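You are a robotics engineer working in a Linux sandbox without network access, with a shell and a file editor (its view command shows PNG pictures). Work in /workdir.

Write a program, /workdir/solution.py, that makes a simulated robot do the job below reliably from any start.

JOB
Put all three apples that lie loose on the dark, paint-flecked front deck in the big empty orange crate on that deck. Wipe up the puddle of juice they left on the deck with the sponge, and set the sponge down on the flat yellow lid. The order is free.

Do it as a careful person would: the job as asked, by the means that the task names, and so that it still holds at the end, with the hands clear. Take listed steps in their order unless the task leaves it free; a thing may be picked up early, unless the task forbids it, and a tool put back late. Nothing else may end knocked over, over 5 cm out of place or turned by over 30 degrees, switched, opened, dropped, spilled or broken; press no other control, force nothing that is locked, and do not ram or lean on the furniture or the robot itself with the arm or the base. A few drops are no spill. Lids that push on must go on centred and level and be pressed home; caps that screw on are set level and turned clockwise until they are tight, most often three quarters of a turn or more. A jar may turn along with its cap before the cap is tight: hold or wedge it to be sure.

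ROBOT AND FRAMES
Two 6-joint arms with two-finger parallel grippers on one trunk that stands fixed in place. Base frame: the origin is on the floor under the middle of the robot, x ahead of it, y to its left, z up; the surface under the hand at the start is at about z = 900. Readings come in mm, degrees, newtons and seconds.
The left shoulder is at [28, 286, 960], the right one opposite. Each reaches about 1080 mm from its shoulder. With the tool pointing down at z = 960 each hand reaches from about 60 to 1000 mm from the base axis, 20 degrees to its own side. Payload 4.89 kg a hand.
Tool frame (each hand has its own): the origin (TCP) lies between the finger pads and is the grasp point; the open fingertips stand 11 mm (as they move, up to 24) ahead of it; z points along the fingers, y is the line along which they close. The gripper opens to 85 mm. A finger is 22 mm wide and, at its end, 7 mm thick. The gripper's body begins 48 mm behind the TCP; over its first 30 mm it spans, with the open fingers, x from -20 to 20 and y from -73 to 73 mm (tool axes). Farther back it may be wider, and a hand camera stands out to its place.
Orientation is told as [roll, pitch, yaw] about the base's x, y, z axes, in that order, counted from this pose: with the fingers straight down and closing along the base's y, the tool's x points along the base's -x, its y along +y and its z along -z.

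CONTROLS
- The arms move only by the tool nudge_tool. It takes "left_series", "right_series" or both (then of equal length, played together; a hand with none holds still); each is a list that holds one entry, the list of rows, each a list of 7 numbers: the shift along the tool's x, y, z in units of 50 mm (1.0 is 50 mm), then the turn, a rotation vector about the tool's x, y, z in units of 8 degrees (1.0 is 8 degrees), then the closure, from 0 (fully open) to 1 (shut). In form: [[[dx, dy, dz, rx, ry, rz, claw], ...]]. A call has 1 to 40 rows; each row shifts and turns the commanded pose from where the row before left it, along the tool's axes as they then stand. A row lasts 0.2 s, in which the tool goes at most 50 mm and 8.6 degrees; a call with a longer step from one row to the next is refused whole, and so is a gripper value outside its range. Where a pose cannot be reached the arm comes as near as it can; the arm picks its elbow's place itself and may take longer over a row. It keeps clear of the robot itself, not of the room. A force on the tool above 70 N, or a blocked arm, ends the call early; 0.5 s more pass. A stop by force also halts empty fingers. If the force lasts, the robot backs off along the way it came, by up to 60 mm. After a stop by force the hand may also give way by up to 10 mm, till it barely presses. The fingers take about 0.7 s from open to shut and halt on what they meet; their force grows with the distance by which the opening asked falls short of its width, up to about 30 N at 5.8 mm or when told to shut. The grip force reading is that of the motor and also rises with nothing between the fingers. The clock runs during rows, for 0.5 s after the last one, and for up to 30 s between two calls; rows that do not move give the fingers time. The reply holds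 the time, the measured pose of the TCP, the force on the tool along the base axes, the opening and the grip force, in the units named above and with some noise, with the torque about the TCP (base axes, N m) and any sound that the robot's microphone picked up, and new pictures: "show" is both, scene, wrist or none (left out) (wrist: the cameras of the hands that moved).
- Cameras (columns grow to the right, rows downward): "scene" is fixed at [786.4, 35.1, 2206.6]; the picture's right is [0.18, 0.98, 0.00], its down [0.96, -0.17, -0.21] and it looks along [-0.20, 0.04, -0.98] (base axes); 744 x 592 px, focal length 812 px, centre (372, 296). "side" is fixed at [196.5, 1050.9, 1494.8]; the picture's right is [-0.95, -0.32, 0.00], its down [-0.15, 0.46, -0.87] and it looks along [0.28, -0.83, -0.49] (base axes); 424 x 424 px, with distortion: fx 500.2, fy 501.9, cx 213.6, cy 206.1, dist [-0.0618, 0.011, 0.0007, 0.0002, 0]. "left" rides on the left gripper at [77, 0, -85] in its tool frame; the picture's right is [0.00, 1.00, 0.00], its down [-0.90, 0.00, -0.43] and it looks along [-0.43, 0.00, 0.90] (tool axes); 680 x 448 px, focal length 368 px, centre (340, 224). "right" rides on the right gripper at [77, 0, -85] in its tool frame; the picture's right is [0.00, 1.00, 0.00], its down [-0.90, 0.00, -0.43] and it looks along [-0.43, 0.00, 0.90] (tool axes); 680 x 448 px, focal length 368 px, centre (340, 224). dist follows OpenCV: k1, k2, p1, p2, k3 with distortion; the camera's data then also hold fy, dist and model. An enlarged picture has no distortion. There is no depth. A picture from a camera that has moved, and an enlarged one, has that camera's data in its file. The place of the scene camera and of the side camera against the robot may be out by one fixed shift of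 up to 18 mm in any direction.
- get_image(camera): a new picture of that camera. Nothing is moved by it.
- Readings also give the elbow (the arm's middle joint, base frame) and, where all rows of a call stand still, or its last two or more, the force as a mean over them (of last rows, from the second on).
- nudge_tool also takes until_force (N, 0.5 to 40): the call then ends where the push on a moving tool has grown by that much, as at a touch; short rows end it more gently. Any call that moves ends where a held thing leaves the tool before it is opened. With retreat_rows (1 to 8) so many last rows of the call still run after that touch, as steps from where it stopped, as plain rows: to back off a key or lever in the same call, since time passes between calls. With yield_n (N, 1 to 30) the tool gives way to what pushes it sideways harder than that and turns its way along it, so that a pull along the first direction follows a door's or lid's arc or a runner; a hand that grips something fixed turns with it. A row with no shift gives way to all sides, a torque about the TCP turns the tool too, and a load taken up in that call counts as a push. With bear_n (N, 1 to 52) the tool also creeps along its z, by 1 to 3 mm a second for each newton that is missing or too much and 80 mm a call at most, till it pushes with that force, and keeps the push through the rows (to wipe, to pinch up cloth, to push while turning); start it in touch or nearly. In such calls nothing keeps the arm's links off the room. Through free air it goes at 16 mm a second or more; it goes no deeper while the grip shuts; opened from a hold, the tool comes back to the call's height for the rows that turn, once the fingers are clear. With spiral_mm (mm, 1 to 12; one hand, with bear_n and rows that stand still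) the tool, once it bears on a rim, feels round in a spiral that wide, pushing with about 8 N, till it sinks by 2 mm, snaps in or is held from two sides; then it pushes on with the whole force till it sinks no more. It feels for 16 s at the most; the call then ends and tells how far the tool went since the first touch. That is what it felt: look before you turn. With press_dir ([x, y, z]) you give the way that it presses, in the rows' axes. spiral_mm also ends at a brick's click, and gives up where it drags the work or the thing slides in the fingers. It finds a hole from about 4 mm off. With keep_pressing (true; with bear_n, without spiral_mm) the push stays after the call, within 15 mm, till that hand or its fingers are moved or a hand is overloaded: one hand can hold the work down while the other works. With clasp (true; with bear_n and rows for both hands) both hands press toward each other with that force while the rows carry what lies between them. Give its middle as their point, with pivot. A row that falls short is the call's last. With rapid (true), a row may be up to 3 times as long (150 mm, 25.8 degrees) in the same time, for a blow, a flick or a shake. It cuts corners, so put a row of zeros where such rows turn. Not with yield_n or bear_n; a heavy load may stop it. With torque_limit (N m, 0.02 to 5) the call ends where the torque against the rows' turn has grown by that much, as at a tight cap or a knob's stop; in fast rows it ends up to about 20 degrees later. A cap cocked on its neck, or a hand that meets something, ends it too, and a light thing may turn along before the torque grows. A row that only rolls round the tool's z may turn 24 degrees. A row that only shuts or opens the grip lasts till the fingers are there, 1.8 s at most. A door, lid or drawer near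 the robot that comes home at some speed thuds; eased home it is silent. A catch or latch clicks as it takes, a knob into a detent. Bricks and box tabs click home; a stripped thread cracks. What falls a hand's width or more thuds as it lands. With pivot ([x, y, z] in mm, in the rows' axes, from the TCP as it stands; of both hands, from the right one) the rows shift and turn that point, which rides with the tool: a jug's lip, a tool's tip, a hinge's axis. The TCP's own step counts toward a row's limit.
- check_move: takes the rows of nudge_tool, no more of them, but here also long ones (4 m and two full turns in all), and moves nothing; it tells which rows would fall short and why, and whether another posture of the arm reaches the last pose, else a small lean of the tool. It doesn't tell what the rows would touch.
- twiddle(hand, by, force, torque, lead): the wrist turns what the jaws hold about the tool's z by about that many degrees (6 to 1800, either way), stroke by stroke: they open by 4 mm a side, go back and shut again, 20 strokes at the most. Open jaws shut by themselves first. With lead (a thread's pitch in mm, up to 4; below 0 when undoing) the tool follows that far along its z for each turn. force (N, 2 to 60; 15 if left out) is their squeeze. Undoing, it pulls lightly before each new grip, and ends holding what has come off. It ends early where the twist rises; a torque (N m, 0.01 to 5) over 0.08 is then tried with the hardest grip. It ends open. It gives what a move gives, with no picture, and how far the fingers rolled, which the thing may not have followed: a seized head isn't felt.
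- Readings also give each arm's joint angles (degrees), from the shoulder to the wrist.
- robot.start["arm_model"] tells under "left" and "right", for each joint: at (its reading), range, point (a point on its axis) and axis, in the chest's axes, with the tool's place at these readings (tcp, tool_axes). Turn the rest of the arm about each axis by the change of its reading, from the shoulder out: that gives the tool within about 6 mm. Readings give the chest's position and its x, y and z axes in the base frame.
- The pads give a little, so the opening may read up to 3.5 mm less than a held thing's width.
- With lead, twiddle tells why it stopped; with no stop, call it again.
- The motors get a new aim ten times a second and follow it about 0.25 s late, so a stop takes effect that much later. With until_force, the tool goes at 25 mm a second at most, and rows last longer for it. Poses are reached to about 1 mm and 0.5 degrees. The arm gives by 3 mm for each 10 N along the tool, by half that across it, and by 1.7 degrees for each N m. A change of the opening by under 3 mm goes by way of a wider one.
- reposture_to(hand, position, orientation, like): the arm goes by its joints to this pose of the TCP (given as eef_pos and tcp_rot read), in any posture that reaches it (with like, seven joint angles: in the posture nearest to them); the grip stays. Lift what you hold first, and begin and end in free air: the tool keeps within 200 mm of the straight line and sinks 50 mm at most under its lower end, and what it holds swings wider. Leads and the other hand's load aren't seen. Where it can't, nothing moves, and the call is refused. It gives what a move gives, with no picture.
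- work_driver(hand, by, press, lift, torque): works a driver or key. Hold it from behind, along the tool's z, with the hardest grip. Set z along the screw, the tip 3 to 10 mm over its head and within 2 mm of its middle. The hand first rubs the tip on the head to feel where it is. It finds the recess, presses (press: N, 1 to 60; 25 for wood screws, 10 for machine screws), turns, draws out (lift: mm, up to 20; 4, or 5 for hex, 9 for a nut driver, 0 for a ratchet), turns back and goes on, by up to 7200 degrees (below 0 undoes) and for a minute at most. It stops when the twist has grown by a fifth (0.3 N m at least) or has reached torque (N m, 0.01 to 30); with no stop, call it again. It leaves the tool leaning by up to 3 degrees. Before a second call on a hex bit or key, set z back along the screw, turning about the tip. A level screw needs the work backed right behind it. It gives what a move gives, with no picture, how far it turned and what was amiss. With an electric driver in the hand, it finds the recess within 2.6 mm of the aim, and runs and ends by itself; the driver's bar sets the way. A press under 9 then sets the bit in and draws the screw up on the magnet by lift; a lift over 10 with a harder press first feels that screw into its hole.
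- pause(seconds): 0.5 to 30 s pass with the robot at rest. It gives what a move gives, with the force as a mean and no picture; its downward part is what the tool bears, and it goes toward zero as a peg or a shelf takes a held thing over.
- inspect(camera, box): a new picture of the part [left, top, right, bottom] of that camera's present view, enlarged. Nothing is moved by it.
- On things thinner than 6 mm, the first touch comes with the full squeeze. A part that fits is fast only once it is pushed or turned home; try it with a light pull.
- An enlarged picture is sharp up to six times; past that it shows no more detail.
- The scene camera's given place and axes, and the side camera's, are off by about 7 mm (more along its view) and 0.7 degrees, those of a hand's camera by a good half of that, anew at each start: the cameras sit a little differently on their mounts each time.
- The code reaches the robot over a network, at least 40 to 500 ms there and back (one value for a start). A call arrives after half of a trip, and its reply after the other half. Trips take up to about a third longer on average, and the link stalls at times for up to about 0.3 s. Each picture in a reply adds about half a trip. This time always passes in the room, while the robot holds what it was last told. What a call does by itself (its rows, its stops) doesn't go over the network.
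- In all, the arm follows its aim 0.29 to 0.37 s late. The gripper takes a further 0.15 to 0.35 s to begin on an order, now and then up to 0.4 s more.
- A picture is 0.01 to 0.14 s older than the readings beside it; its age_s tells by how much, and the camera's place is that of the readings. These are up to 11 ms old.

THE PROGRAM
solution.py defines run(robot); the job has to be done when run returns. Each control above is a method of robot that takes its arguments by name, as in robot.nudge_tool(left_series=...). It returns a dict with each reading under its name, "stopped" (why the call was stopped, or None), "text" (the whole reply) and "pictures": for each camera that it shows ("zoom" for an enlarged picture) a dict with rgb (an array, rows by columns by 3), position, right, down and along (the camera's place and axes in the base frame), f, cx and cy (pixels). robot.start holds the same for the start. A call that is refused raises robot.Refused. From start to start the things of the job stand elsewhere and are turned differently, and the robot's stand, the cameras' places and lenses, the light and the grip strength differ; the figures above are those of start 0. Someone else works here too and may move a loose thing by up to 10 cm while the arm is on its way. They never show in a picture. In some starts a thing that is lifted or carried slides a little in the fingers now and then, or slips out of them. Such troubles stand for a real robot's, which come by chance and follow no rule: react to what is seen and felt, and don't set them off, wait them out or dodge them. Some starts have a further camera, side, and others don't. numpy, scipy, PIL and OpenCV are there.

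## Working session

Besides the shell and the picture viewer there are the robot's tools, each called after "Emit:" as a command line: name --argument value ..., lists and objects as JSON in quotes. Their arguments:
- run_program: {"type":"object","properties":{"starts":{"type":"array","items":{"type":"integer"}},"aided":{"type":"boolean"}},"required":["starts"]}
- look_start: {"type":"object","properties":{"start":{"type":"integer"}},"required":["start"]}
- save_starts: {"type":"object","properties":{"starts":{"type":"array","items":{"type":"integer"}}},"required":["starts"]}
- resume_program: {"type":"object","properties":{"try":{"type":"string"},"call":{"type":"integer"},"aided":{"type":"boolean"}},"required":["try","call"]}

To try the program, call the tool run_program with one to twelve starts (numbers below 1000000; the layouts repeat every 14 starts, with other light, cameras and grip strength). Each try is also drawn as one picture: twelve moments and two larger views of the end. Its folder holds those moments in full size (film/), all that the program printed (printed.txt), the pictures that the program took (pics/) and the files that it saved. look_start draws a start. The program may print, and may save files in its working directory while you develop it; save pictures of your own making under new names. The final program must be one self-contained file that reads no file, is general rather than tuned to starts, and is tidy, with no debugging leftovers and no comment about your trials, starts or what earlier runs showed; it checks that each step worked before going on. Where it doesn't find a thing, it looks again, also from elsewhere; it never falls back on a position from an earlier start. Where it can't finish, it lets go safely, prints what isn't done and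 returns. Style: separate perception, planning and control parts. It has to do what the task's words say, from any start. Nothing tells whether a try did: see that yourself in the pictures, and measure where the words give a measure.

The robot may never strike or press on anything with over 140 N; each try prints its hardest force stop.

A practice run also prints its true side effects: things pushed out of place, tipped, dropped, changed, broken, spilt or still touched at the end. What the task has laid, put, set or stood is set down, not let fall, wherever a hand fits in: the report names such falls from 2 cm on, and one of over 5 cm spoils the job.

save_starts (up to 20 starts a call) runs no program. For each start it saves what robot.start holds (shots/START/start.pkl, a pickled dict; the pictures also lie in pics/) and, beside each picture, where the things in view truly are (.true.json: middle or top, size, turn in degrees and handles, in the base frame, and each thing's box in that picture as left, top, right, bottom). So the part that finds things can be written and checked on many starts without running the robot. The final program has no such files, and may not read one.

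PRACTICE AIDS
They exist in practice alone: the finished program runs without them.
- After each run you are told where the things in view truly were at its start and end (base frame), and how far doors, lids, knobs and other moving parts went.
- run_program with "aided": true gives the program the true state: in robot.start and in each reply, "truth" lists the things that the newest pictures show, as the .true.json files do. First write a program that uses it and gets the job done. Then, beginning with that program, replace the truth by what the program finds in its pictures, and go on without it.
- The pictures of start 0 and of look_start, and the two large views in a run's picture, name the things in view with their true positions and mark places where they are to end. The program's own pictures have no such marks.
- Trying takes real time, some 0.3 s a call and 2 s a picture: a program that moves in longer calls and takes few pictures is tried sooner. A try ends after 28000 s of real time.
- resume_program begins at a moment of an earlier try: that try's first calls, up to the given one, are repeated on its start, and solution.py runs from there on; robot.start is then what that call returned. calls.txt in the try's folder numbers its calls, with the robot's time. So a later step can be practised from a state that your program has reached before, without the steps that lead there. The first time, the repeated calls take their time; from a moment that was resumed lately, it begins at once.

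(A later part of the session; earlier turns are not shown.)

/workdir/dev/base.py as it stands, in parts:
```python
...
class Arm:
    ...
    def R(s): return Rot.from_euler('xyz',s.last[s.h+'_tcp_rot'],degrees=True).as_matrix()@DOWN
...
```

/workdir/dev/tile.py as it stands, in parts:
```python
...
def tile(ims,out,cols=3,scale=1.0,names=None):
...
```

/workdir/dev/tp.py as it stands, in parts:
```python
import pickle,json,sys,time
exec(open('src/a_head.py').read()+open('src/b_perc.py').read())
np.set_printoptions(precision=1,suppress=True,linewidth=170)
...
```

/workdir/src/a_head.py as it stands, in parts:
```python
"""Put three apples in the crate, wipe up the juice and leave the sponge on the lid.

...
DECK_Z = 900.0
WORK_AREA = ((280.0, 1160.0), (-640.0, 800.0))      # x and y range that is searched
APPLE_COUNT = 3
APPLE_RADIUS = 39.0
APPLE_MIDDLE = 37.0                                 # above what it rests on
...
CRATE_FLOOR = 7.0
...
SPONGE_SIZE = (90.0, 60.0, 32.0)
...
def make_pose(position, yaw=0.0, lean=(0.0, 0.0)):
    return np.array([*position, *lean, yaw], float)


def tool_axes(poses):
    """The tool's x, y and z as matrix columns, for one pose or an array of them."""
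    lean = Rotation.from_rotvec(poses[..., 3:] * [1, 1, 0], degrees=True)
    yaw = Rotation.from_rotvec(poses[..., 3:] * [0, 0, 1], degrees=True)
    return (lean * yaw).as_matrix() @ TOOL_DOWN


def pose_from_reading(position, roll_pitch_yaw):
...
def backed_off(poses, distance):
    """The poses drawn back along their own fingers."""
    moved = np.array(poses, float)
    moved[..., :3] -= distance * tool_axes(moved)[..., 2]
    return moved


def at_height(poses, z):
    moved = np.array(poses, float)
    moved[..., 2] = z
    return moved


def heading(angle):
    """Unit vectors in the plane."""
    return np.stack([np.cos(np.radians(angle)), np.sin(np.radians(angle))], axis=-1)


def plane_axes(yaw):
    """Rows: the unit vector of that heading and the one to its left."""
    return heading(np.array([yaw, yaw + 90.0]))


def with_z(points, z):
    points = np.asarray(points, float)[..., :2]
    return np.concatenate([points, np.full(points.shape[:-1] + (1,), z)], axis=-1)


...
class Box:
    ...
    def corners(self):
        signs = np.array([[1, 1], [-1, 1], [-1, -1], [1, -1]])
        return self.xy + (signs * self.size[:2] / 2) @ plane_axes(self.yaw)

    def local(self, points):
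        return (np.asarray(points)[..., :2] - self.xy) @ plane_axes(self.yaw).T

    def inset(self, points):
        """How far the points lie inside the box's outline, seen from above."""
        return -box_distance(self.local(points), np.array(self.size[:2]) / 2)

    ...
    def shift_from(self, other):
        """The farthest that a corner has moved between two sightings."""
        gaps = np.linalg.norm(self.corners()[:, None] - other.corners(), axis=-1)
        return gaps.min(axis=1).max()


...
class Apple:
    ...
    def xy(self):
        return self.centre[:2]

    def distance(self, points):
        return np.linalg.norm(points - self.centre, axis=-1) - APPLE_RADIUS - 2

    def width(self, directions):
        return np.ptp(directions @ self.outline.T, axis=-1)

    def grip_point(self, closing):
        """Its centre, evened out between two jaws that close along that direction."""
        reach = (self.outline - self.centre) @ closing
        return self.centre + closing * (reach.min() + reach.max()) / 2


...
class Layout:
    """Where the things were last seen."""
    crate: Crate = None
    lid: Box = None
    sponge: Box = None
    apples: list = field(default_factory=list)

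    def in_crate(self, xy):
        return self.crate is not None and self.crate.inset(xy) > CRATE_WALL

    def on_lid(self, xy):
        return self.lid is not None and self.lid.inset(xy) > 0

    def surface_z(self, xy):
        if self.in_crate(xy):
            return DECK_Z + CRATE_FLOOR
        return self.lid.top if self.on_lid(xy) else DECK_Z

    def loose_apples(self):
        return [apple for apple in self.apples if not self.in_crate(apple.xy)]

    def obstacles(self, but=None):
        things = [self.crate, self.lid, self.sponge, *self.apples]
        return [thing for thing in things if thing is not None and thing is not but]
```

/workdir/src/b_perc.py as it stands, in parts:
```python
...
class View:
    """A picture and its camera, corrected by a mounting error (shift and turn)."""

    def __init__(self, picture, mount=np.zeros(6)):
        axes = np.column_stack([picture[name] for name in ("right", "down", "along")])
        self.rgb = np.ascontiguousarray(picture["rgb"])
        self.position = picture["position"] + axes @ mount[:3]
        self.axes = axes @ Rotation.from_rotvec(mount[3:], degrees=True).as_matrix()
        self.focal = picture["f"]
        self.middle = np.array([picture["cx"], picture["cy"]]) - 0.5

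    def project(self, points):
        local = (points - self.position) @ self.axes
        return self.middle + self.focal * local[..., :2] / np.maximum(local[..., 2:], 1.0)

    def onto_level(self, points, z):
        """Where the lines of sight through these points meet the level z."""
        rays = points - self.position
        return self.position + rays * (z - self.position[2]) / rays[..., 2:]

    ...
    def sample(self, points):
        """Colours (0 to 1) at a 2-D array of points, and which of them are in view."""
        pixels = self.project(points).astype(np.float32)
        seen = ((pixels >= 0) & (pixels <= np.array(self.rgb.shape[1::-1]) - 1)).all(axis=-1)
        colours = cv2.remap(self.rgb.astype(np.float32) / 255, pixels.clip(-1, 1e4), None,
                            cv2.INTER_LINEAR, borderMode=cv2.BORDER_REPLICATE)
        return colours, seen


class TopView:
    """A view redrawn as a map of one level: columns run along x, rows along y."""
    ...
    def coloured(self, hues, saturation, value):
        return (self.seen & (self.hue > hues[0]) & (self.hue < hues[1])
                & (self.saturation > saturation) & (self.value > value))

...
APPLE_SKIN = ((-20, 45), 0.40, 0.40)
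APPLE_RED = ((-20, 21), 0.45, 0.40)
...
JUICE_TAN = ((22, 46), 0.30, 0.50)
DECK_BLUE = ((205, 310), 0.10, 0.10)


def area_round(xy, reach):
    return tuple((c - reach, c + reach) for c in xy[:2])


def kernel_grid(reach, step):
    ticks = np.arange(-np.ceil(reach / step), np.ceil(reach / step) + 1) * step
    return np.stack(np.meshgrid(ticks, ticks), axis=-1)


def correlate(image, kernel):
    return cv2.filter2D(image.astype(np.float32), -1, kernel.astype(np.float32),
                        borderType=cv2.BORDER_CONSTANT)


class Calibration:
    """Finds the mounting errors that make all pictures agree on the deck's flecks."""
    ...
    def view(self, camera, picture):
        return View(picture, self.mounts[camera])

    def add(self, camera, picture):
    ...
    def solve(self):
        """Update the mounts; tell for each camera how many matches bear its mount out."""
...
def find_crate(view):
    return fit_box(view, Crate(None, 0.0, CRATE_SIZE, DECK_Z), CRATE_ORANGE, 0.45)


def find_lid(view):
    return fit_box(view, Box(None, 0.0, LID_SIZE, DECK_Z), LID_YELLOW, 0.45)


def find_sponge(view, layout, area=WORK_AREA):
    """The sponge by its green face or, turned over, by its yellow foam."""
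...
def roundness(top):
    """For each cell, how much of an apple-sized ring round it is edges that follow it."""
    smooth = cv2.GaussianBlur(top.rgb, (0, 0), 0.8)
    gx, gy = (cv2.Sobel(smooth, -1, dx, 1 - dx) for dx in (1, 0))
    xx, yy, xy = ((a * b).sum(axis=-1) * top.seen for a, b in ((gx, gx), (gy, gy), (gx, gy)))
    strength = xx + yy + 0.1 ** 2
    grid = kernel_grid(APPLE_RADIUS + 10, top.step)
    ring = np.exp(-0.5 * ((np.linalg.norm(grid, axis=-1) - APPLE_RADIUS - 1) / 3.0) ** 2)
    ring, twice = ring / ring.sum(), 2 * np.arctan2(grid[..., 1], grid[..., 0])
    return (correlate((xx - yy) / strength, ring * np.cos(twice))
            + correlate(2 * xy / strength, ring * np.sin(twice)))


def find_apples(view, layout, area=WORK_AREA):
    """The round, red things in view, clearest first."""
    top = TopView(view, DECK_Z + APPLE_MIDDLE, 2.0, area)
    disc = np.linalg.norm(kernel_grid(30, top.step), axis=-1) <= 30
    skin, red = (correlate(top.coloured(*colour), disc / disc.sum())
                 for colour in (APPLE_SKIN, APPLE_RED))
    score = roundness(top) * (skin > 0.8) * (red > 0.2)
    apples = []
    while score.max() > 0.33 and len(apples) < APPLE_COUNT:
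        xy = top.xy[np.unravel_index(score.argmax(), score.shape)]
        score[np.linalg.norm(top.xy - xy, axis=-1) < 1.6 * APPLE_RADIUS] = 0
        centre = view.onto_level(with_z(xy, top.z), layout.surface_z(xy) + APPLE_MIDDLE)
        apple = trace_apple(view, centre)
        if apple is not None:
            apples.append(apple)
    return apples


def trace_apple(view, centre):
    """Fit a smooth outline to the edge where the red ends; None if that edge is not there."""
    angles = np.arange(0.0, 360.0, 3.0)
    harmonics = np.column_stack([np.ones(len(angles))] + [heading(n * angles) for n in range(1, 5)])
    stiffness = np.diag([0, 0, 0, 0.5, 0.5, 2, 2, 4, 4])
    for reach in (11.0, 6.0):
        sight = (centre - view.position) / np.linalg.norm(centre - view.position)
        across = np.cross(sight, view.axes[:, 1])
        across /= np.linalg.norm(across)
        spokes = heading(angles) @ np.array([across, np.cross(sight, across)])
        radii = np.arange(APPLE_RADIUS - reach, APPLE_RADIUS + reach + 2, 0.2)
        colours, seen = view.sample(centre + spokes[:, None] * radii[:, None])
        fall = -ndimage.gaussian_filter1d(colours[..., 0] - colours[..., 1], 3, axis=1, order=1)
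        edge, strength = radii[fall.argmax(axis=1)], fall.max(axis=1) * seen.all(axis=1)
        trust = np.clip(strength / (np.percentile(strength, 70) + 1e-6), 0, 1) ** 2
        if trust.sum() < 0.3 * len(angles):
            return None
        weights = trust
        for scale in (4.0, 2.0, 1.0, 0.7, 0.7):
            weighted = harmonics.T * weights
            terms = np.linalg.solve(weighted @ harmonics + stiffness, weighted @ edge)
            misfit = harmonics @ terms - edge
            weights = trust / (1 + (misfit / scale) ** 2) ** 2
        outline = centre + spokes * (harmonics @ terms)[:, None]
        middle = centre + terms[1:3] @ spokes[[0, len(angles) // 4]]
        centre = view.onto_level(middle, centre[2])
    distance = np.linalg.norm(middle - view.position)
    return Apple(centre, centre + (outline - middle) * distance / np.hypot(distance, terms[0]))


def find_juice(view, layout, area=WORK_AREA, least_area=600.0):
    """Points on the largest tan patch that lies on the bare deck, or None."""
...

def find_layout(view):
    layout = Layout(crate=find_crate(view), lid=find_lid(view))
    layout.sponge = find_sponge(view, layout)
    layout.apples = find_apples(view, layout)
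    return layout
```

```bash
cd /workdir; cat > dev/tq.py <<'E'
exec(open('dev/tp.py').read().split("if __name__")[0])
sys.path.insert(0,'dev'); from tile import tile
def load(n,c): return pickle.load(open(f'runs/002_start0/{n}.pkl','rb'))['reply']['pictures'][c]
d=pickle.load(open('shots/0/start.pkl','rb'))
C=Calibration()
for c in ('scene','left','right'): C.add(c,d['pictures'][c])
for n in ('cal0','cal1','cal2'): C.add('left',load(n,'left'))
print(C.solve(),{k:np.round(v,2).tolist() for k,v in C.mounts.items()})
T=[np.array(c) for c in ([450,-1,938.],[566,27,936.],[693,15,936.])]
ims=[]
def draw(v,a):
    uv=v.project(a.outline); c=uv.mean(0); r=np.ptp(uv,axis=0).max()*0.65; k=150/r
    M=np.array([[k,0,150-k*c[0]],[0,k,150-k*c[1]]])
    im=cv2.warpAffine(v.rgb[...,::-1].copy(),M,(300,300),flags=cv2.INTER_CUBIC)
    for p in (uv-c)*k+150: cv2.circle(im,tuple(np.round(p).astype(int)),1,(0,255,0),-1)
    return im
names=[]
for n,c,ks in [('cal0','left',[1,2]),('cal1','left',[0,1,2]),('cal2','left',[0,1,2]),('cal3','left',[0]),('pre0','left',[0]),('pre1','left',[1]),('pre2','left',[2]),(None,'scene',[0,1,2])]:
    v=C.view(c,load(n,c) if n else d['pictures']['scene'])
    for k in ks:
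        a=trace_apple(v,with_z(T[k],937)+[3,-2,0])
        if a is None: print(n,k,None); continue
        an=np.arange(0,180,15.); s=(a.centre-v.position);s/=np.linalg.norm(s)
        D=with_z(heading(an),0); D-=np.outer(D@s,s); D/=np.linalg.norm(D,axis=1)[:,None]
        print(n,k,(a.centre-T[k])[:2],'obl %.0f'%np.degrees(np.arccos(-s[2])),a.width(D))
        ims.append(draw(v,a)); names.append(f'{n} {k}')
tile(ims,'dev/t.png',5,1.0,names)
for n,c in [('scene1','scene'),('sp3c','scene'),('put2','left'),('put1','left'),('cal1','left')]:
    v=C.view(c,load(n,c)); L=find_layout(v)
    top=TopView(v,937,2.0); R=roundness(top)
    print(n,L.crate,L.lid,L.sponge,[(a.centre,round(float(R[np.linalg.norm(top.xy-a.xy,axis=-1)<6].max()),2)) for a in L.apples])
E
python3 dev/tq.py
```

```text
{'scene': 236, 'left': 664, 'right': 139} {'scene': [-0.74, -3.1, -12.73, -0.37, -0.87, -0.93], 'left': [3.56, -1.75, -6.9, 0.42, 0.06, -0.21], 'right': [-2.25, 0.59, -2.09, 0.12, 0.07, -0.08]}
cal0 1 [-5.4 -1.1] obl 19 [78.  76.9 75.8 74.9 74.8 75.1 75.7 76.5 77.3 78.  78.5 78.5]
cal0 2 [-7.3 -1. ] obl 38 [79.3 78.9 78.7 78.8 79.2 79.6 79.8 79.9 79.9 80.  80.  79.7]
cal1 0 [-2.5  1.5] obl 12 [87.1 86.9 86.3 85.5 84.7 84.1 83.9 84.1 84.7 85.6 86.4 87. ]
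cal1 1 [-4.8 -2.3] obl 18 [77.5 76.8 75.9 75.2 74.9 75.1 75.8 76.7 77.7 78.3 78.4 78.1]
cal1 2 [-6.8 -1.9] obl 36 [79.  78.9 78.9 79.  79.4 79.7 79.9 79.8 79.6 79.3 79.1 79. ]
cal2 0 [-2.6 -0.8] obl 13 [86.9 86.5 85.7 84.8 83.8 83.3 83.5 84.2 85.2 86.1 86.7 87. ]
cal2 1 [-4.8  0.3] obl 13 [77.4 76.4 75.5 75.1 75.1 75.4 75.9 76.6 77.4 78.1 78.5 78.2]
cal2 2 [-7.   0.2] obl 34 [78.7 77.9 77.6 78.  78.8 79.5 79.8 80.  80.1 80.2 80.1 79.5]
cal3 0 [1.1 0.7] obl 14 [89.3 89.1 88.4 87.2 86.  85.4 85.5 86.  86.7 87.5 88.3 88.9]
pre0 0 [3.5 0.5] obl 30 [88.3 88.4 88.  87.4 86.9 86.7 86.7 87.  87.3 87.5 87.7 88. ]
pre1 1 [-3.   3.2] obl 28 [75.1 74.4 74.1 74.7 75.8 76.9 77.7 78.2 78.4 78.1 77.3 76.2]
pre2 2 [-2.2 -4.9] obl 27 [74.4 74.6 75.2 76.3 77.6 78.6 79.2 79.1 78.4 77.2 75.8 74.8]
None 0 [-3.6 -0. ] obl 15 [84.4 84.  83.4 82.5 81.7 81.2 81.2 81.7 82.4 83.4 84.1 84.5]
None 1 [-0.8 -0.3] obl 10 [79.2 78.4 77.6 77.  76.9 77.3 77.9 78.6 79.3 79.8 80.  79.7]
None 2 [-1.4 -0.6] obl 4 [78.5 78.4 78.8 79.5 80.3 81.1 81.5 81.6 81.5 80.9 80.1 79.1]
scene1 Crate(xy=array([592.6, 405.2]), yaw=np.float64(8.654849811466555), size=(490.0, 345.0, 100.0), foot=900.0) Box(xy=array([ 819.9, -237.5]), yaw=np.float64(78.37917215229896), size=(352.0, 252.0, 14.0), foot=900.0) Box(xy=array([ 567. , -266.1]), yaw=np.float64(85.92421198637223), size=(90.0, 60.0, 32.0), foot=900.0) [(array([703.2, 401.1, 944. ]), 0.79), (array([592.5, 397.6, 944. ]), 0.75), (array([479.8, 404.4, 944. ]), 0.72)]
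sp3c Crate(xy=array([592.6, 405.3]), yaw=np.float64(8.674285142133781), size=(490.0, 345.0, 100.0), foot=900.0) Box(xy=array([ 820.2, -236.5]), yaw=np.float64(78.46700973169354), size=(352.0, 252.0, 14.0), foot=900.0) None [(array([703.1, 401.1, 944. ]), 0.79), (array([592.5, 397.5, 944. ]), 0.75), (array([479.9, 404.4, 944. ]), 0.73)]
put2 None None None [(array([701.6, 404.3, 937. ]), 0.71), (array([633.9, 328.2, 937. ]), 0.39)]
put1 None None None [(array([590.4, 400.3, 937. ]), 0.67), (array([739.4, 331.4, 937. ]), 0.46)]
cal1 None None None [(array([447.5,   0.5, 937. ]), 0.87), (array([561.2,  24.7, 937. ]), 0.87), (array([686.2,  13.1, 937. ]), 0.68)]
```

View /workdir/dev/t.png

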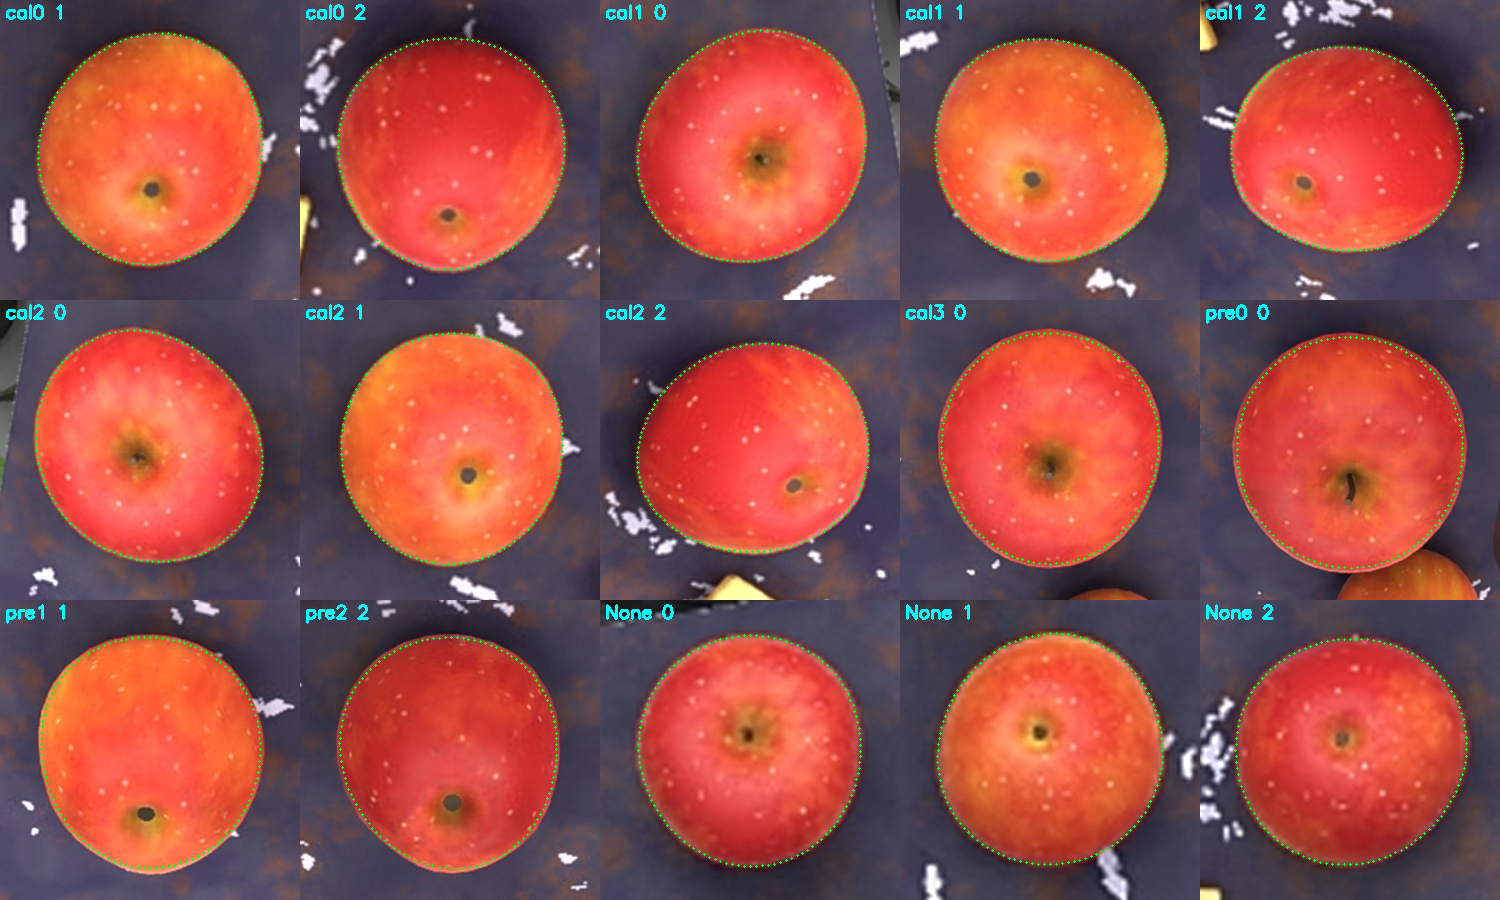

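```bash
cd /workdir; cat > dev/tw.py <<'E'
exec(open('dev/tp.py').read().split("if __name__")[0])
def load(n): return pickle.load(open(f'runs/004_start0/{n}.pkl','rb'))['reply']['pictures']['zoom']
m=np.array([-0.74, -3.1, -12.73, -0.37, -0.87, -0.93])
def tint(v):
    top=TopView(v,900,1.0,area_round([501,-151],70))
    rgb=cv2.GaussianBlur(top.rgb,(0,0),2.5)
    t=(rgb[...,0]-rgb[...,2])/(rgb[...,0]+rgb[...,2]+0.05)
    return t,top
T=[tint(View(load(f'c{i}'),m)) for i in range(5)]
for i in range(4):
    d=T[i][0]-T[4][0]; print(i,np.round(np.percentile(d[T[i][1].seen],[1,10,25,50,75,90,99])*100,2).tolist(), T[i][1].rgb.mean((0,1))*255)
tr=[];fa=[]
for s in range(60):
    d=pickle.load(open(f'shots/{s}/start.pkl','rb'))
    TT=json.load(open(f'shots/{s}/pics/000_scene.true.json'))['things']
    top=TopView(View(d['pictures']['scene']),937,2.0)
    disc = np.linalg.norm(kernel_grid(30, top.step), axis=-1) <= 30
    skin, red = (correlate(top.coloured(*colour), disc / disc.sum()) for colour in (APPLE_SKIN, APPLE_RED))
    sc=roundness(top)*(skin>0.8)*(red>0.2)
    for t in TT:
        if t['name']=='apple':
            k=np.linalg.norm(top.xy-t['centre'][:2],axis=-1)<65; c=np.unravel_index((sc*k).argmax(),sc.shape); tr.append((sc[c],skin[c],red[c])); sc[k]=0
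    fa.append(sc.max())
print(np.round(np.percentile(tr,[0,2,10,50],axis=0).T,2).tolist(),np.round(np.percentile(fa,[50,90,100]),2).tolist())
E
python3 dev/tw.py
```

```text
0 [-0.12, -0.04, 0.0, 0.18, 7.21, 9.91, 12.33] [ 97.3  87.4 107.2]
1 [-0.1, -0.04, 0.0, 0.09, 2.39, 3.54, 4.46] [ 93.3  85.7 108.3]
2 [-0.11, -0.05, -0.01, 0.05, 0.44, 1.31, 1.78] [ 92.5  85.4 109.2]
3 [-0.14, -0.07, -0.03, 0.0, 0.04, 0.07, 0.12] [ 91.7  84.8 109. ]
[[0.83, 0.84, 0.86, 0.89], [0.99, 1.0, 1.0, 1.0], [0.52, 0.93, 0.94, 0.96]] [0.31, 0.37, 0.5]
```

```bash
cd /workdir; python3 - <<'E'
p='src/b_perc.py'; s=open(p).read()
old=s[s.index('def find_apples('):s.index('def trace_apple(')]
new='''def find_apples(view, layout, area=WORK_AREA):
    """The round, red things in view, clearest first."""
    top = TopView(view, DECK_Z + APPLE_MIDDLE, 2.0, area)
    disc = np.linalg.norm(kernel_grid(30, top.step), axis=-1) <= 30
    skin, red = (correlate(top.coloured(*colour), disc / disc.sum())
                 for colour in (APPLE_SKIN, APPLE_RED))
    score = roundness(top) * (skin > 0.8) * (red > 0.15)
    apples = []
    while score.max() > LEAST_ROUNDNESS and len(apples) < APPLE_COUNT:
        xy = top.xy[np.unravel_index(score.argmax(), score.shape)]
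        score[np.linalg.norm(top.xy - xy, axis=-1) < 1.6 * APPLE_RADIUS] = 0
        apples.append(Apple(view.onto_level(with_z(xy, top.z), layout.surface_z(xy) + APPLE_MIDDLE)))
    return apples


'''
s=s.replace(old,new)
s=s.replace('''DECK_BLUE = ((205, 310), 0.10, 0.10)
''','''DECK_BLUE = ((205, 310), 0.10, 0.10)
LEAST_ROUNDNESS = 0.53
''')
s=s.replace('''    def __init__(self, picture, mount=np.zeros(6)):
''','''    def __init__(self, picture, mount, on_hand=False):
''').replace('''        self.middle = np.array([picture["cx"], picture["cy"]]) - 0.5
''','''        self.middle = np.array([picture["cx"], picture["cy"]]) - 0.5
        self.on_hand = on_hand
''').replace('''.all(axis=-1)
        colours = cv2.remap''','''.all(axis=-1)
        if self.on_hand:
            slopes = (pixels - self.middle) / self.focal
            seen &= (np.abs(slopes[..., 0]) < 0.27) | (slopes[..., 1] < 0.16)    # not the fingers
        colours = cv2.remap''').replace('''        return View(picture, self.mounts[camera])
''','''        return View(picture, self.mounts[camera], on_hand=camera != "scene")
''')
s=s.replace('''def find_layout(view):''','''def juice_removed(before, after, juice):
    """The area round the puddle that has lost brown tint between two views, in mm2."""
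    area = tuple(zip(juice.min(axis=0) - 25, juice.max(axis=0) + 25))
    tints = []
    for view in (before, after):
        top = TopView(view, DECK_Z, 1.0, area)
        red, _, blue = cv2.split(cv2.GaussianBlur(top.rgb, (0, 0), 2.5))
        tints.append((red - blue) / (red + blue + 0.05))
    change = tints[0] - tints[1]
    return int((change[top.seen] - np.percentile(change, 15) > 0.02).sum())


def find_layout(view):''')
s=s.replace('''    layout.apples = find_apples(view, layout)
    return layout
''','''    layout.apples = find_apples(view, layout)
    layout.juice = find_juice(view, layout)
    return layout


def complete_layout(layout, view):
    """Add to the layout what another view shows of the things that it lacks."""
    layout.crate = layout.crate or find_crate(view)
    layout.lid = layout.lid or find_lid(view)
    layout.sponge = layout.sponge or find_sponge(view, layout)
    for apple in find_apples(view, layout):
        if all(known.distance(apple.centre) > 20 for known in layout.apples):
            layout.apples.append(apple)
    if layout.juice is None:
        layout.juice = find_juice(view, layout)
''')
open(p,'w').write(s)
p='src/a_head.py'; s=open(p).read()
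s=s.replace('''    apples: list = field(default_factory=list)
''','''    apples: list = field(default_factory=list)
    juice: np.ndarray = None        # points on the puddle
''').replace('''        return self.centre[:2]

''','''        return self.centre[:2]

    @property
    def top(self):
        return self.centre[2] + APPLE_RADIUS

''')
open(p,'w').write(s)
E
cat > src/c_plan.py <<'E'
# ======================================================================== planning

# The open hand as boxes in the tool frame: (x range, y range, z range), each also mirrored in y
HAND_BOXES = (((-12, 12), (42, 52), (-20, 14)),         # fingertip
              ((-14, 14), (42, 64), (-35, -20)),        # finger link
              ((-20, 20), (42, 73), (-48, -35)),        # knuckle
              ((-20, 20), (20, 73), (-78, -48)),        # body
              ((-55, 45), (20, 60), (-110, -80)),       # mounting
              ((55, 100), (0, 25), (-110, -68)))        # camera
HAND_CAMERA = np.array([77.0, 0.0, -85.0])
CAMERA_SIGHT = np.array([-0.21, 0.0, 0.98])     # a line of sight well clear of the fingers
TRAVEL_Z = 1065.0       # at this height the hand and an apple in it pass over everything
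STANDOFF = 70.0         # from the last look to the grip
SPONGE_GRIP = 33.0      # TCP above the sponge's foot: the fingertips stay clear of the deck
SPONGE_HANG = 42.0      # the pinched sponge's underside below the TCP


class StepFailed(Exception):
    """A step did not work out; the job looks again and starts it anew."""


def hand_points():
    points = np.array([point for box in HAND_BOXES for point in product(
        *(np.linspace(low, high, 2 + (high - low) // 25) for low, high in box))])
    return np.vstack([points, points * [1, -1, 1]])


def orientations():
    leans = [(0.0, 0.0)] + [size * heading(way) for size in (8, 16, 24, 32) for way in range(0, 360, 30)]
    return np.array([make_pose((0, 0, 0), yaw, lean) for yaw in range(-170, 171, 10) for lean in leans])


def lean_of(poses):
    return np.linalg.norm(poses[..., 3:5], axis=-1)


def cheapest(poses, cost, what):
    if not np.isfinite(cost).any():
        raise StepFailed(f"there is no pose to {what}")
    return poses[np.argmin(cost)]


class Reach:
    """Tells which poses an arm reaches with its elbow bent and its wrist off the stops."""

    def __init__(self, model, chest):
        point, axis = np.array(model["point"]), np.array(model["axis"])
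        wrist = point[6] + axis[6] * ((point[5] - point[6]) @ axis[6])
        self.base = np.add(chest, point[0])
        self.side_offset = (wrist - point[0]) @ axis[1]
        self.span = sum(np.linalg.norm(np.cross(point[end] - point[start], axis[1]))
                        for start, end in ((1, 3), (3, 4)))
        self.wrist_link = np.linalg.norm(wrist - point[5])
        self.tool_length = np.linalg.norm(model["tcp"] - wrist)

    def allows(self, poses):
        fingers = tool_axes(poses)[..., 2]
        wrist = poses[..., :3] - self.tool_length * fingers - self.base
        radius = np.maximum(np.linalg.norm(wrist[..., :2], axis=-1), abs(self.side_offset))
        bearing = np.degrees(np.arctan2(wrist[..., 1], wrist[..., 0])
                             - np.arcsin(self.side_offset / radius))
        link = np.cross(fingers, with_z(heading(bearing + 90), 0.0))
        forearm_end = wrist - self.wrist_link * link / np.linalg.norm(link, axis=-1, keepdims=True)
        stretch = np.hypot((forearm_end[..., :2] * heading(bearing)).sum(axis=-1), forearm_end[..., 2])
        return (stretch < self.span - 15) & (radius > 280) & (np.abs(poses[..., 5] - bearing) < 150)


def clearance(poses, obstacles):
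    """The least gap between the open hand and the obstacles or the deck, for each pose."""
    points = poses[:, None, :3] + hand_points() @ tool_axes(poses).transpose(0, 2, 1)
    gaps = [points[..., 2] - DECK_Z + 8] + [thing.distance(points) for thing in obstacles]
    return np.min(gaps, axis=(0, 2))


def plan_look(reach, target, distance, yaw, yaw_weight=0.03):
    """A pose, near that yaw, from which the hand camera looks steeply down on the target."""
    poses = orientations()
    axes = tool_axes(poses)
    sight = axes @ (CAMERA_SIGHT / np.linalg.norm(CAMERA_SIGHT))
    poses[:, :3] = target - distance * sight - axes @ HAND_CAMERA
    slant = np.degrees(np.arccos(np.clip(-sight[:, 2], -1, 1)))
    cost = slant + 0.2 * lean_of(poses) + yaw_weight * np.abs(poses[:, 5] - yaw)
    usable = reach.allows(poses) & (poses[:, 2] >= TRAVEL_Z)
    return cheapest(poses, np.where(usable, cost, np.inf), "look from")


def plan_apple_grip(reach, apple, obstacles, yaw, spent):
    """Grip across the narrow side, clear of the neighbours, and unlike the spent grips."""
    poses = orientations()
    poses[:, :3] = apple.centre - [0, 0, 1]
    poses = poses[reach.allows(poses) & reach.allows(at_height(poses, TRAVEL_Z))]
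    if not len(poses):
        raise StepFailed("the apple is out of reach")
    closing = tool_axes(poses)[..., 1]
    level = with_z(closing, 0.0) / np.linalg.norm(closing[:, :2], axis=1, keepdims=True)
    gap = np.minimum(clearance(poses, obstacles), clearance(backed_off(poses, 35), obstacles))
    cost = ((np.maximum(apple.width(level) - 70, 0) / 4) ** 2
            + (np.maximum(22 - gap, 0) / 6) ** 2
            + (lean_of(poses) / 16) ** 2 + (closing[:, 2] / 0.2) ** 2
            + np.abs(poses[:, 5] - yaw) / 300)
    for grip in spent:
        if apple.distance(grip[:3]) < 0:
            cost += 2 * (np.abs(closing @ tool_axes(grip)[:, 1]) > 0.97)
    return cheapest(poses, np.where(gap > 2, cost, np.inf), "grip the apple")


def turned(pose, angle):
    """The pose turned about the vertical, which keeps a held thing upright."""
    return make_pose(pose[:3], pose[5] + angle, pose[3:5] @ plane_axes(angle))


def plan_apple_place(reach, grip, layout):
    """The pose in which the held apple stands on a roomy spot of the crate's floor."""
    crate = layout.crate
    spots = crate.xy + np.array(list(product(range(-175, 176, 25), range(-100, 101, 25)))
                                ) @ plane_axes(crate.yaw)
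    z = DECK_Z + CRATE_FLOOR + APPLE_MIDDLE - 1
    poses = np.array([turned(np.r_[xy, z, grip[3:]], angle)
                      for xy in spots for angle in range(-90, 91, 30)])
    poses = poses[(np.abs(poses[:, 5]) <= 170) & reach.allows(poses)
                  & reach.allows(at_height(poses, TRAVEL_Z))]
    if not len(poses):
        raise StepFailed("the crate is out of reach")
    others = [crate, *layout.apples]
    apple_gap = np.min([thing.distance(poses[:, :3]) for thing in others], axis=0) - APPLE_RADIUS
    gap = np.minimum(clearance(at_height(poses, z + 15), [crate]), apple_gap)
    for apple in layout.apples:
        gap = np.minimum(gap, clearance(poses, [apple]) + 5)
    cost = ((np.maximum(40 - gap, 0) / 10) ** 2 + np.abs(poses[:, 5] - grip[5]) / 120
            + np.linalg.norm(poses[:, :2] - crate.xy, axis=1) / 150)
    return cheapest(poses, np.where(gap > 5, cost, np.inf), "set the apple down")


def plan_sponge_grip(reach, sponge, yaw):
    """Pinch the sponge across its width from straight above."""
    poses = np.array([make_pose((*sponge.xy, sponge.foot + SPONGE_GRIP), sponge.yaw % 180 + turn)
                      for turn in (-180, 0)])
    usable = reach.allows(backed_off(poses, STANDOFF)) & (np.abs(poses[:, 5]) <= 170)
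    return cheapest(poses, np.where(usable, np.abs(poses[:, 5] - yaw), np.inf), "grip the sponge")


def plan_sponge_place(reach, lid, yaw):
    """The pose in which the held sponge lies as near to the lid's middle as the arm reaches."""
    spots = lid.xy + kernel_grid(120, 15).reshape(-1, 2)
    poses = np.array([make_pose((*xy, lid.top + SPONGE_HANG), yaw) for xy in spots])
    usable = reach.allows(backed_off(poses, STANDOFF)) & (lid.inset(spots) > 65)
    cost = np.linalg.norm(spots - lid.xy, axis=1)
    return cheapest(poses, np.where(usable, cost, np.inf), "set the sponge down")


def plan_wipe(reach, juice, obstacles, yaw):
    """Poses that take the sponge broadside to and fro over the puddle, in two lanes."""
    length, width = SPONGE_SIZE[:2]
    plans, cost = [], []
    for angle, margin in product(range(-120, 121, 5), (18, 13, 8)):
        axes = plane_axes(angle)
        low, high = (juice @ axes.T).min(axis=0), (juice @ axes.T).max(axis=0)
        lanes = low[0] - margin + length / 2, high[0] + margin - length / 2
        ends = low[1] - margin - 5, high[1] + margin + 5
        count = max(2, 1 + int(np.ceil((lanes[1] - lanes[0]) / (0.6 * length))))
        stops = np.array([(lane, end) for lane in np.linspace(*lanes, count)
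                          for end in (*ends, ends[0])])
        swept = np.stack(np.meshgrid(np.linspace(low[0] - margin, high[0] + margin, 15),
                                     np.linspace(ends[0] - width / 2, ends[1] + width / 2, 21)), -1)
        gap = min([np.inf] + [thing.distance(with_z(swept @ axes, DECK_Z + 14)).min()
                              for thing in obstacles])
        poses = np.array([make_pose((*xy, DECK_Z + SPONGE_HANG), angle) for xy in stops @ axes])
        plans.append(poses)
        cost.append((max(15 - gap, 0) / 4) ** 2 + (18 - margin) / 5 + abs(angle - yaw) / 120
                    + count if reach.allows(poses).all() else np.inf)
    return cheapest(plans, np.array(cost), "wipe")


def carry_height(start, goal, obstacles, hang):
    """The TCP height at which a load that hangs so far clears all that lies on the way."""
    way = np.linspace(start[:2], goal[:2], 30)
    tops = [thing.top for thing in obstacles
            if thing.distance(with_z(way, thing.top)).min() < 100]
    return max([DECK_Z, *tops]) + hang + 25


E
cat > src/d_ctrl.py <<'E'
# ========================================================================= control

ROW_SHIFT, ROW_TURN, MOST_ROWS = 50.0, 8.0, 40      # units and limit of nudge_tool
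FAST, CARRY, WIPE, SLOW = 45.0, 32.0, 14.0, 4.5     # mm in a row
OPEN, PINCH, SHUT = 0.0, 0.55, 1.0                  # closures
WIPE_FORCE = 8.0


def path_rows(start, goals, speed, closure):
    """Rows for nudge_tool that go straight from pose to pose, easing in and out."""
    poses = [start]
    for goal in goals:
        begin, change = poses[-1], goal - poses[-1]
        turn = abs(change[5]) + np.linalg.norm(change[3:5])
        count = max(1, int(np.ceil(max(np.linalg.norm(change[:3]) / speed, turn / ROW_TURN))))
        steps = np.r_[0.4, np.ones(count), 0.4] if speed > WIPE and count > 1 else np.ones(count)
        poses += [begin + change * part for part in np.cumsum(steps) / steps.sum()]
    rows = []
    for before, after in zip(poses, poses[1:]):
        back = tool_axes(before).T
        shift = back @ (after - before)[:3]
        turn = Rotation.from_matrix(back @ tool_axes(after)).as_rotvec(degrees=True)
        rows.append([*(shift / ROW_SHIFT).tolist(), *(turn / ROW_TURN).tolist(), closure])
    return rows


class Arm:
    """One arm with its gripper."""

    def __init__(self, robot, hand):
        self.robot, self.hand, self.readings = robot, hand, robot.start
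        self.reach = Reach(robot.start["arm_model"][hand], robot.start["chest position"])
        self.side = np.sign(self.reach.base[1])
        self.closure = OPEN
        self.source = None      # the pose in which the load was picked up

    @property
    def pose(self):
        return pose_from_reading(self._read("eef_pos"), self._read("tcp_rot"))

    @property
    def opening(self):
        return self._read("opening")

    @property
    def holding(self):
        least_opening = 55 if self.closure == SHUT else 20
        return self.closure != OPEN and self._read("grip_force") > 2 and self.opening > least_opening

    def _read(self, name):
        return self.readings[f"{self.hand}_{name}"]

    def _still_rows(self, count):
        return [[0.0] * 6 + [self.closure]] * count

    def _play(self, rows, **options):
        """Play the rows; tell whether they ran to their end."""
        for first in range(0, len(rows), MOST_ROWS):
            series = {f"{self.hand}_series": [rows[first:first + MOST_ROWS]]}
            self.readings = self.robot.nudge_tool(**series, **options)
            if self.source is not None and not self.holding:
                self.source = None
                raise StepFailed("the load slipped out of the fingers")
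            if self.readings["stopped"]:
                return False
        return True

    def move(self, goal, speed=FAST, settle=0):
        """Go straight to the pose through free air."""
        for _ in range(2):
            ran = self._play(path_rows(self.pose, [goal], speed, self.closure) + self._still_rows(settle))
            if np.linalg.norm((self.pose - goal)[:3]) < 12 and abs(self.pose[5] - goal[5]) < 5:
                return
            if not ran:
                break
        raise StepFailed(f"the {self.hand} hand did not arrive ({self.readings['stopped']})")

    def rise(self, z, speed=FAST):
        """Go up to that height at least; a stretched arm also draws in."""
        goal = at_height(self.pose, z)
        if z - self.pose[2] > 8:
            inward = self.reach.base[:2] - goal[:2]
            for _ in range(12):
                if not self.reach.allows(goal) and np.linalg.norm(inward) > 600:
                    goal[:2] += 10 * inward / np.linalg.norm(inward)
            self.move(goal, speed)

    def travel(self, goal, height=TRAVEL_Z, speed=FAST, settle=0):
        """Go up to the height, across and down to the pose."""
        self.rise(height, speed)
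        if goal[2] < height - 8:
            self.move(at_height(goal, height), speed)
        self.move(goal, speed, settle)

    def feel(self, goal, force):
        """Creep toward the pose; tell whether something was touched on the way."""
        return not self._play(path_rows(self.pose, [goal], SLOW, self.closure), until_force=force)

    def rub(self, stops):
        """Slide through the poses, pressing on what is below."""
        for first in range(0, len(stops), 3):
            goals = at_height(stops[first:first + 3], self.pose[2])
            if not self._play(path_rows(self.pose, goals, WIPE, self.closure), bear_n=WIPE_FORCE):
                raise StepFailed(f"the stroke was stopped ({self.readings['stopped']})")

    def grip(self, closure):
        self.closure = closure
        self._play(self._still_rows(2))
        if not self.holding:
            raise StepFailed("the fingers closed on nothing")
        self.source = self.pose

    def release(self):
        self.source = None
        if self.closure != OPEN:
            self.closure = OPEN
            self._play(self._still_rows(2))

    def lower(self, rest, force):
        """Bring the load down until it touches, about where the pose says it should."""
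        for _ in range(3):
            if not self.feel(at_height(rest, rest[2] - 18), force):
                raise StepFailed("nothing was felt under the load")
            if self.pose[2] < rest[2] + 25:
                return
        raise StepFailed("something is in the way under the load")

    def park(self):
        """Wait out at the arm's own side, away from the things and the scene camera's view."""
        spot = make_pose((self.reach.base[0] + 330, self.reach.base[1] + 170 * self.side, 1200))
        if np.abs(self.pose - spot).max() > 15:
            self.travel(spot)


E
cat > src/e_job.py <<'E'
# ============================================================================= job

# Spots of the work area that each hand's camera looks at, to calibrate and to search
LOOK_SPOTS = {"left": ((600, 0), (620, 380), (850, 150)), "right": ((550, -200), (800, -230))}
LEAST_MATCHES = 40
APPLE_TRIES, SPONGE_TRIES, WIPE_ROUNDS = 12, 6, 6


class Job:
    def __init__(self, robot):
        self.robot = robot
        self.arms = {hand: Arm(robot, hand) for hand in ("left", "right")}
        self.calibration = Calibration()
        self.layout = Layout()
        self.spent_grips = []
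        self.puddle = None      # where the juice lay before the wiping
        self.wiped = False

    # ---- looking

    def picture(self, camera):
        return self.robot.get_image(camera=camera)["pictures"][camera]

    def look(self, camera):
        return self.calibration.view(camera, self.picture(camera))

    def enlarged(self, xy, reach):
        """An enlarged scene picture of the deck round a spot."""
        view = self.calibration.view("scene", self.robot.start["pictures"]["scene"])
        pixels = view.project(with_z(xy + reach * heading(np.arange(0, 360, 30)), DECK_Z))
        box = np.clip([pixels.min(axis=0), pixels.max(axis=0)], 0, view.rgb.shape[1::-1])
        return self.robot.inspect(camera="scene", box=box.astype(int).ravel().tolist())["pictures"]["zoom"]

    def calibrate(self):
        """Show each hand camera the deck from three sides, then fit all the mounts."""
        self.arms["right"].park()
        for hand, arm in self.arms.items():
            self.calibration.add(hand, self.robot.start["pictures"][hand])
            for spot in LOOK_SPOTS[hand]:
                for yaw, distance in ((-70, 300), (0, 380), (70, 300)):
                    pose = plan_look(arm.reach, with_z(spot, DECK_Z), distance, yaw, yaw_weight=1)
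                    arm.travel(pose, settle=1)
                    self.calibration.add(hand, self.picture(hand))
                if self.calibration.solve()[hand] >= LEAST_MATCHES:
                    break
            arm.park()
        self.calibration.add("scene", self.enlarged(np.array(LOOK_SPOTS["left"][0]), 380))
        print("cameras calibrated, matches:", self.calibration.solve())

    def take_stock(self):
        """See where everything is; the hand cameras search for what the scene camera misses."""
        for arm in self.arms.values():
            arm.park()
        self.layout = find_layout(self.look("scene"))
        for hand, arm in self.arms.items():
            for spot in LOOK_SPOTS[hand]:
                if self.unseen():
                    print(f"looking for {', '.join(self.unseen())} with the {hand} hand")
                    arm.travel(plan_look(arm.reach, with_z(spot, DECK_Z), 460, 0), settle=1)
                    complete_layout(self.layout, self.look(hand))
            arm.park()
        if self.puddle is None:
            self.puddle = self.layout.juice

    def unseen(self):
        layout = self.layout
        missing = {"the crate": layout.crate is None, "the lid": layout.lid is None,
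                   "the sponge": layout.sponge is None, "an apple": len(layout.apples) < APPLE_COUNT,
                   "the juice": layout.juice is None and self.puddle is None}
        return [name for name, is_missing in missing.items() if is_missing]

    def measure_apple(self, arm, expected, reach):
        """The apple that the hand camera shows nearest to a place, with its outline."""
        view = self.look(arm.hand)
        found = find_apples(view, self.layout, area_round(expected, reach + 60))
        found = [apple for apple in found if np.linalg.norm(apple.xy - expected[:2]) < reach]
        nearest = min(found, key=lambda apple: apple.distance(expected), default=None)
        traced = nearest and trace_apple(view, nearest.centre)
        if traced is None:
            raise StepFailed("the apple is no longer where it was seen")
        return traced

    # ---- apples

    def shift_apple(self, apple):
        grips = orientations() + np.r_[at_height(apple.centre, TRAVEL_Z), 0, 0, 0]
        arm = self.arms["left" if self.arms["left"].reach.allows(grips).mean() > 0.1 else "right"]
        obstacles = self.layout.obstacles(but=apple)
        self.layout.apples = [other for other in self.layout.apples if other is not apple]

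        arm.travel(plan_look(arm.reach, apple.centre, 240, 0), settle=1)
        apple = self.measure_apple(arm, apple.centre, 20)
        grip = plan_apple_grip(arm.reach, apple, obstacles, arm.pose[5], self.spent_grips)
        place = plan_apple_place(arm.reach, grip, self.layout)
        self.pick_apple(arm, grip)
        self.place_apple(arm, place)
        print("an apple is set down in the crate")

    def pick_apple(self, arm, grip):
        """Centre the fingers on the apple by sight, slip them over it and lift it."""
        arm.travel(backed_off(grip, STANDOFF), settle=1)
        closing = tool_axes(grip)[:, 1]
        for _ in range(3):
            aim = self.measure_apple(arm, grip[:3], 20).grip_point(closing) - [0, 0, 1]
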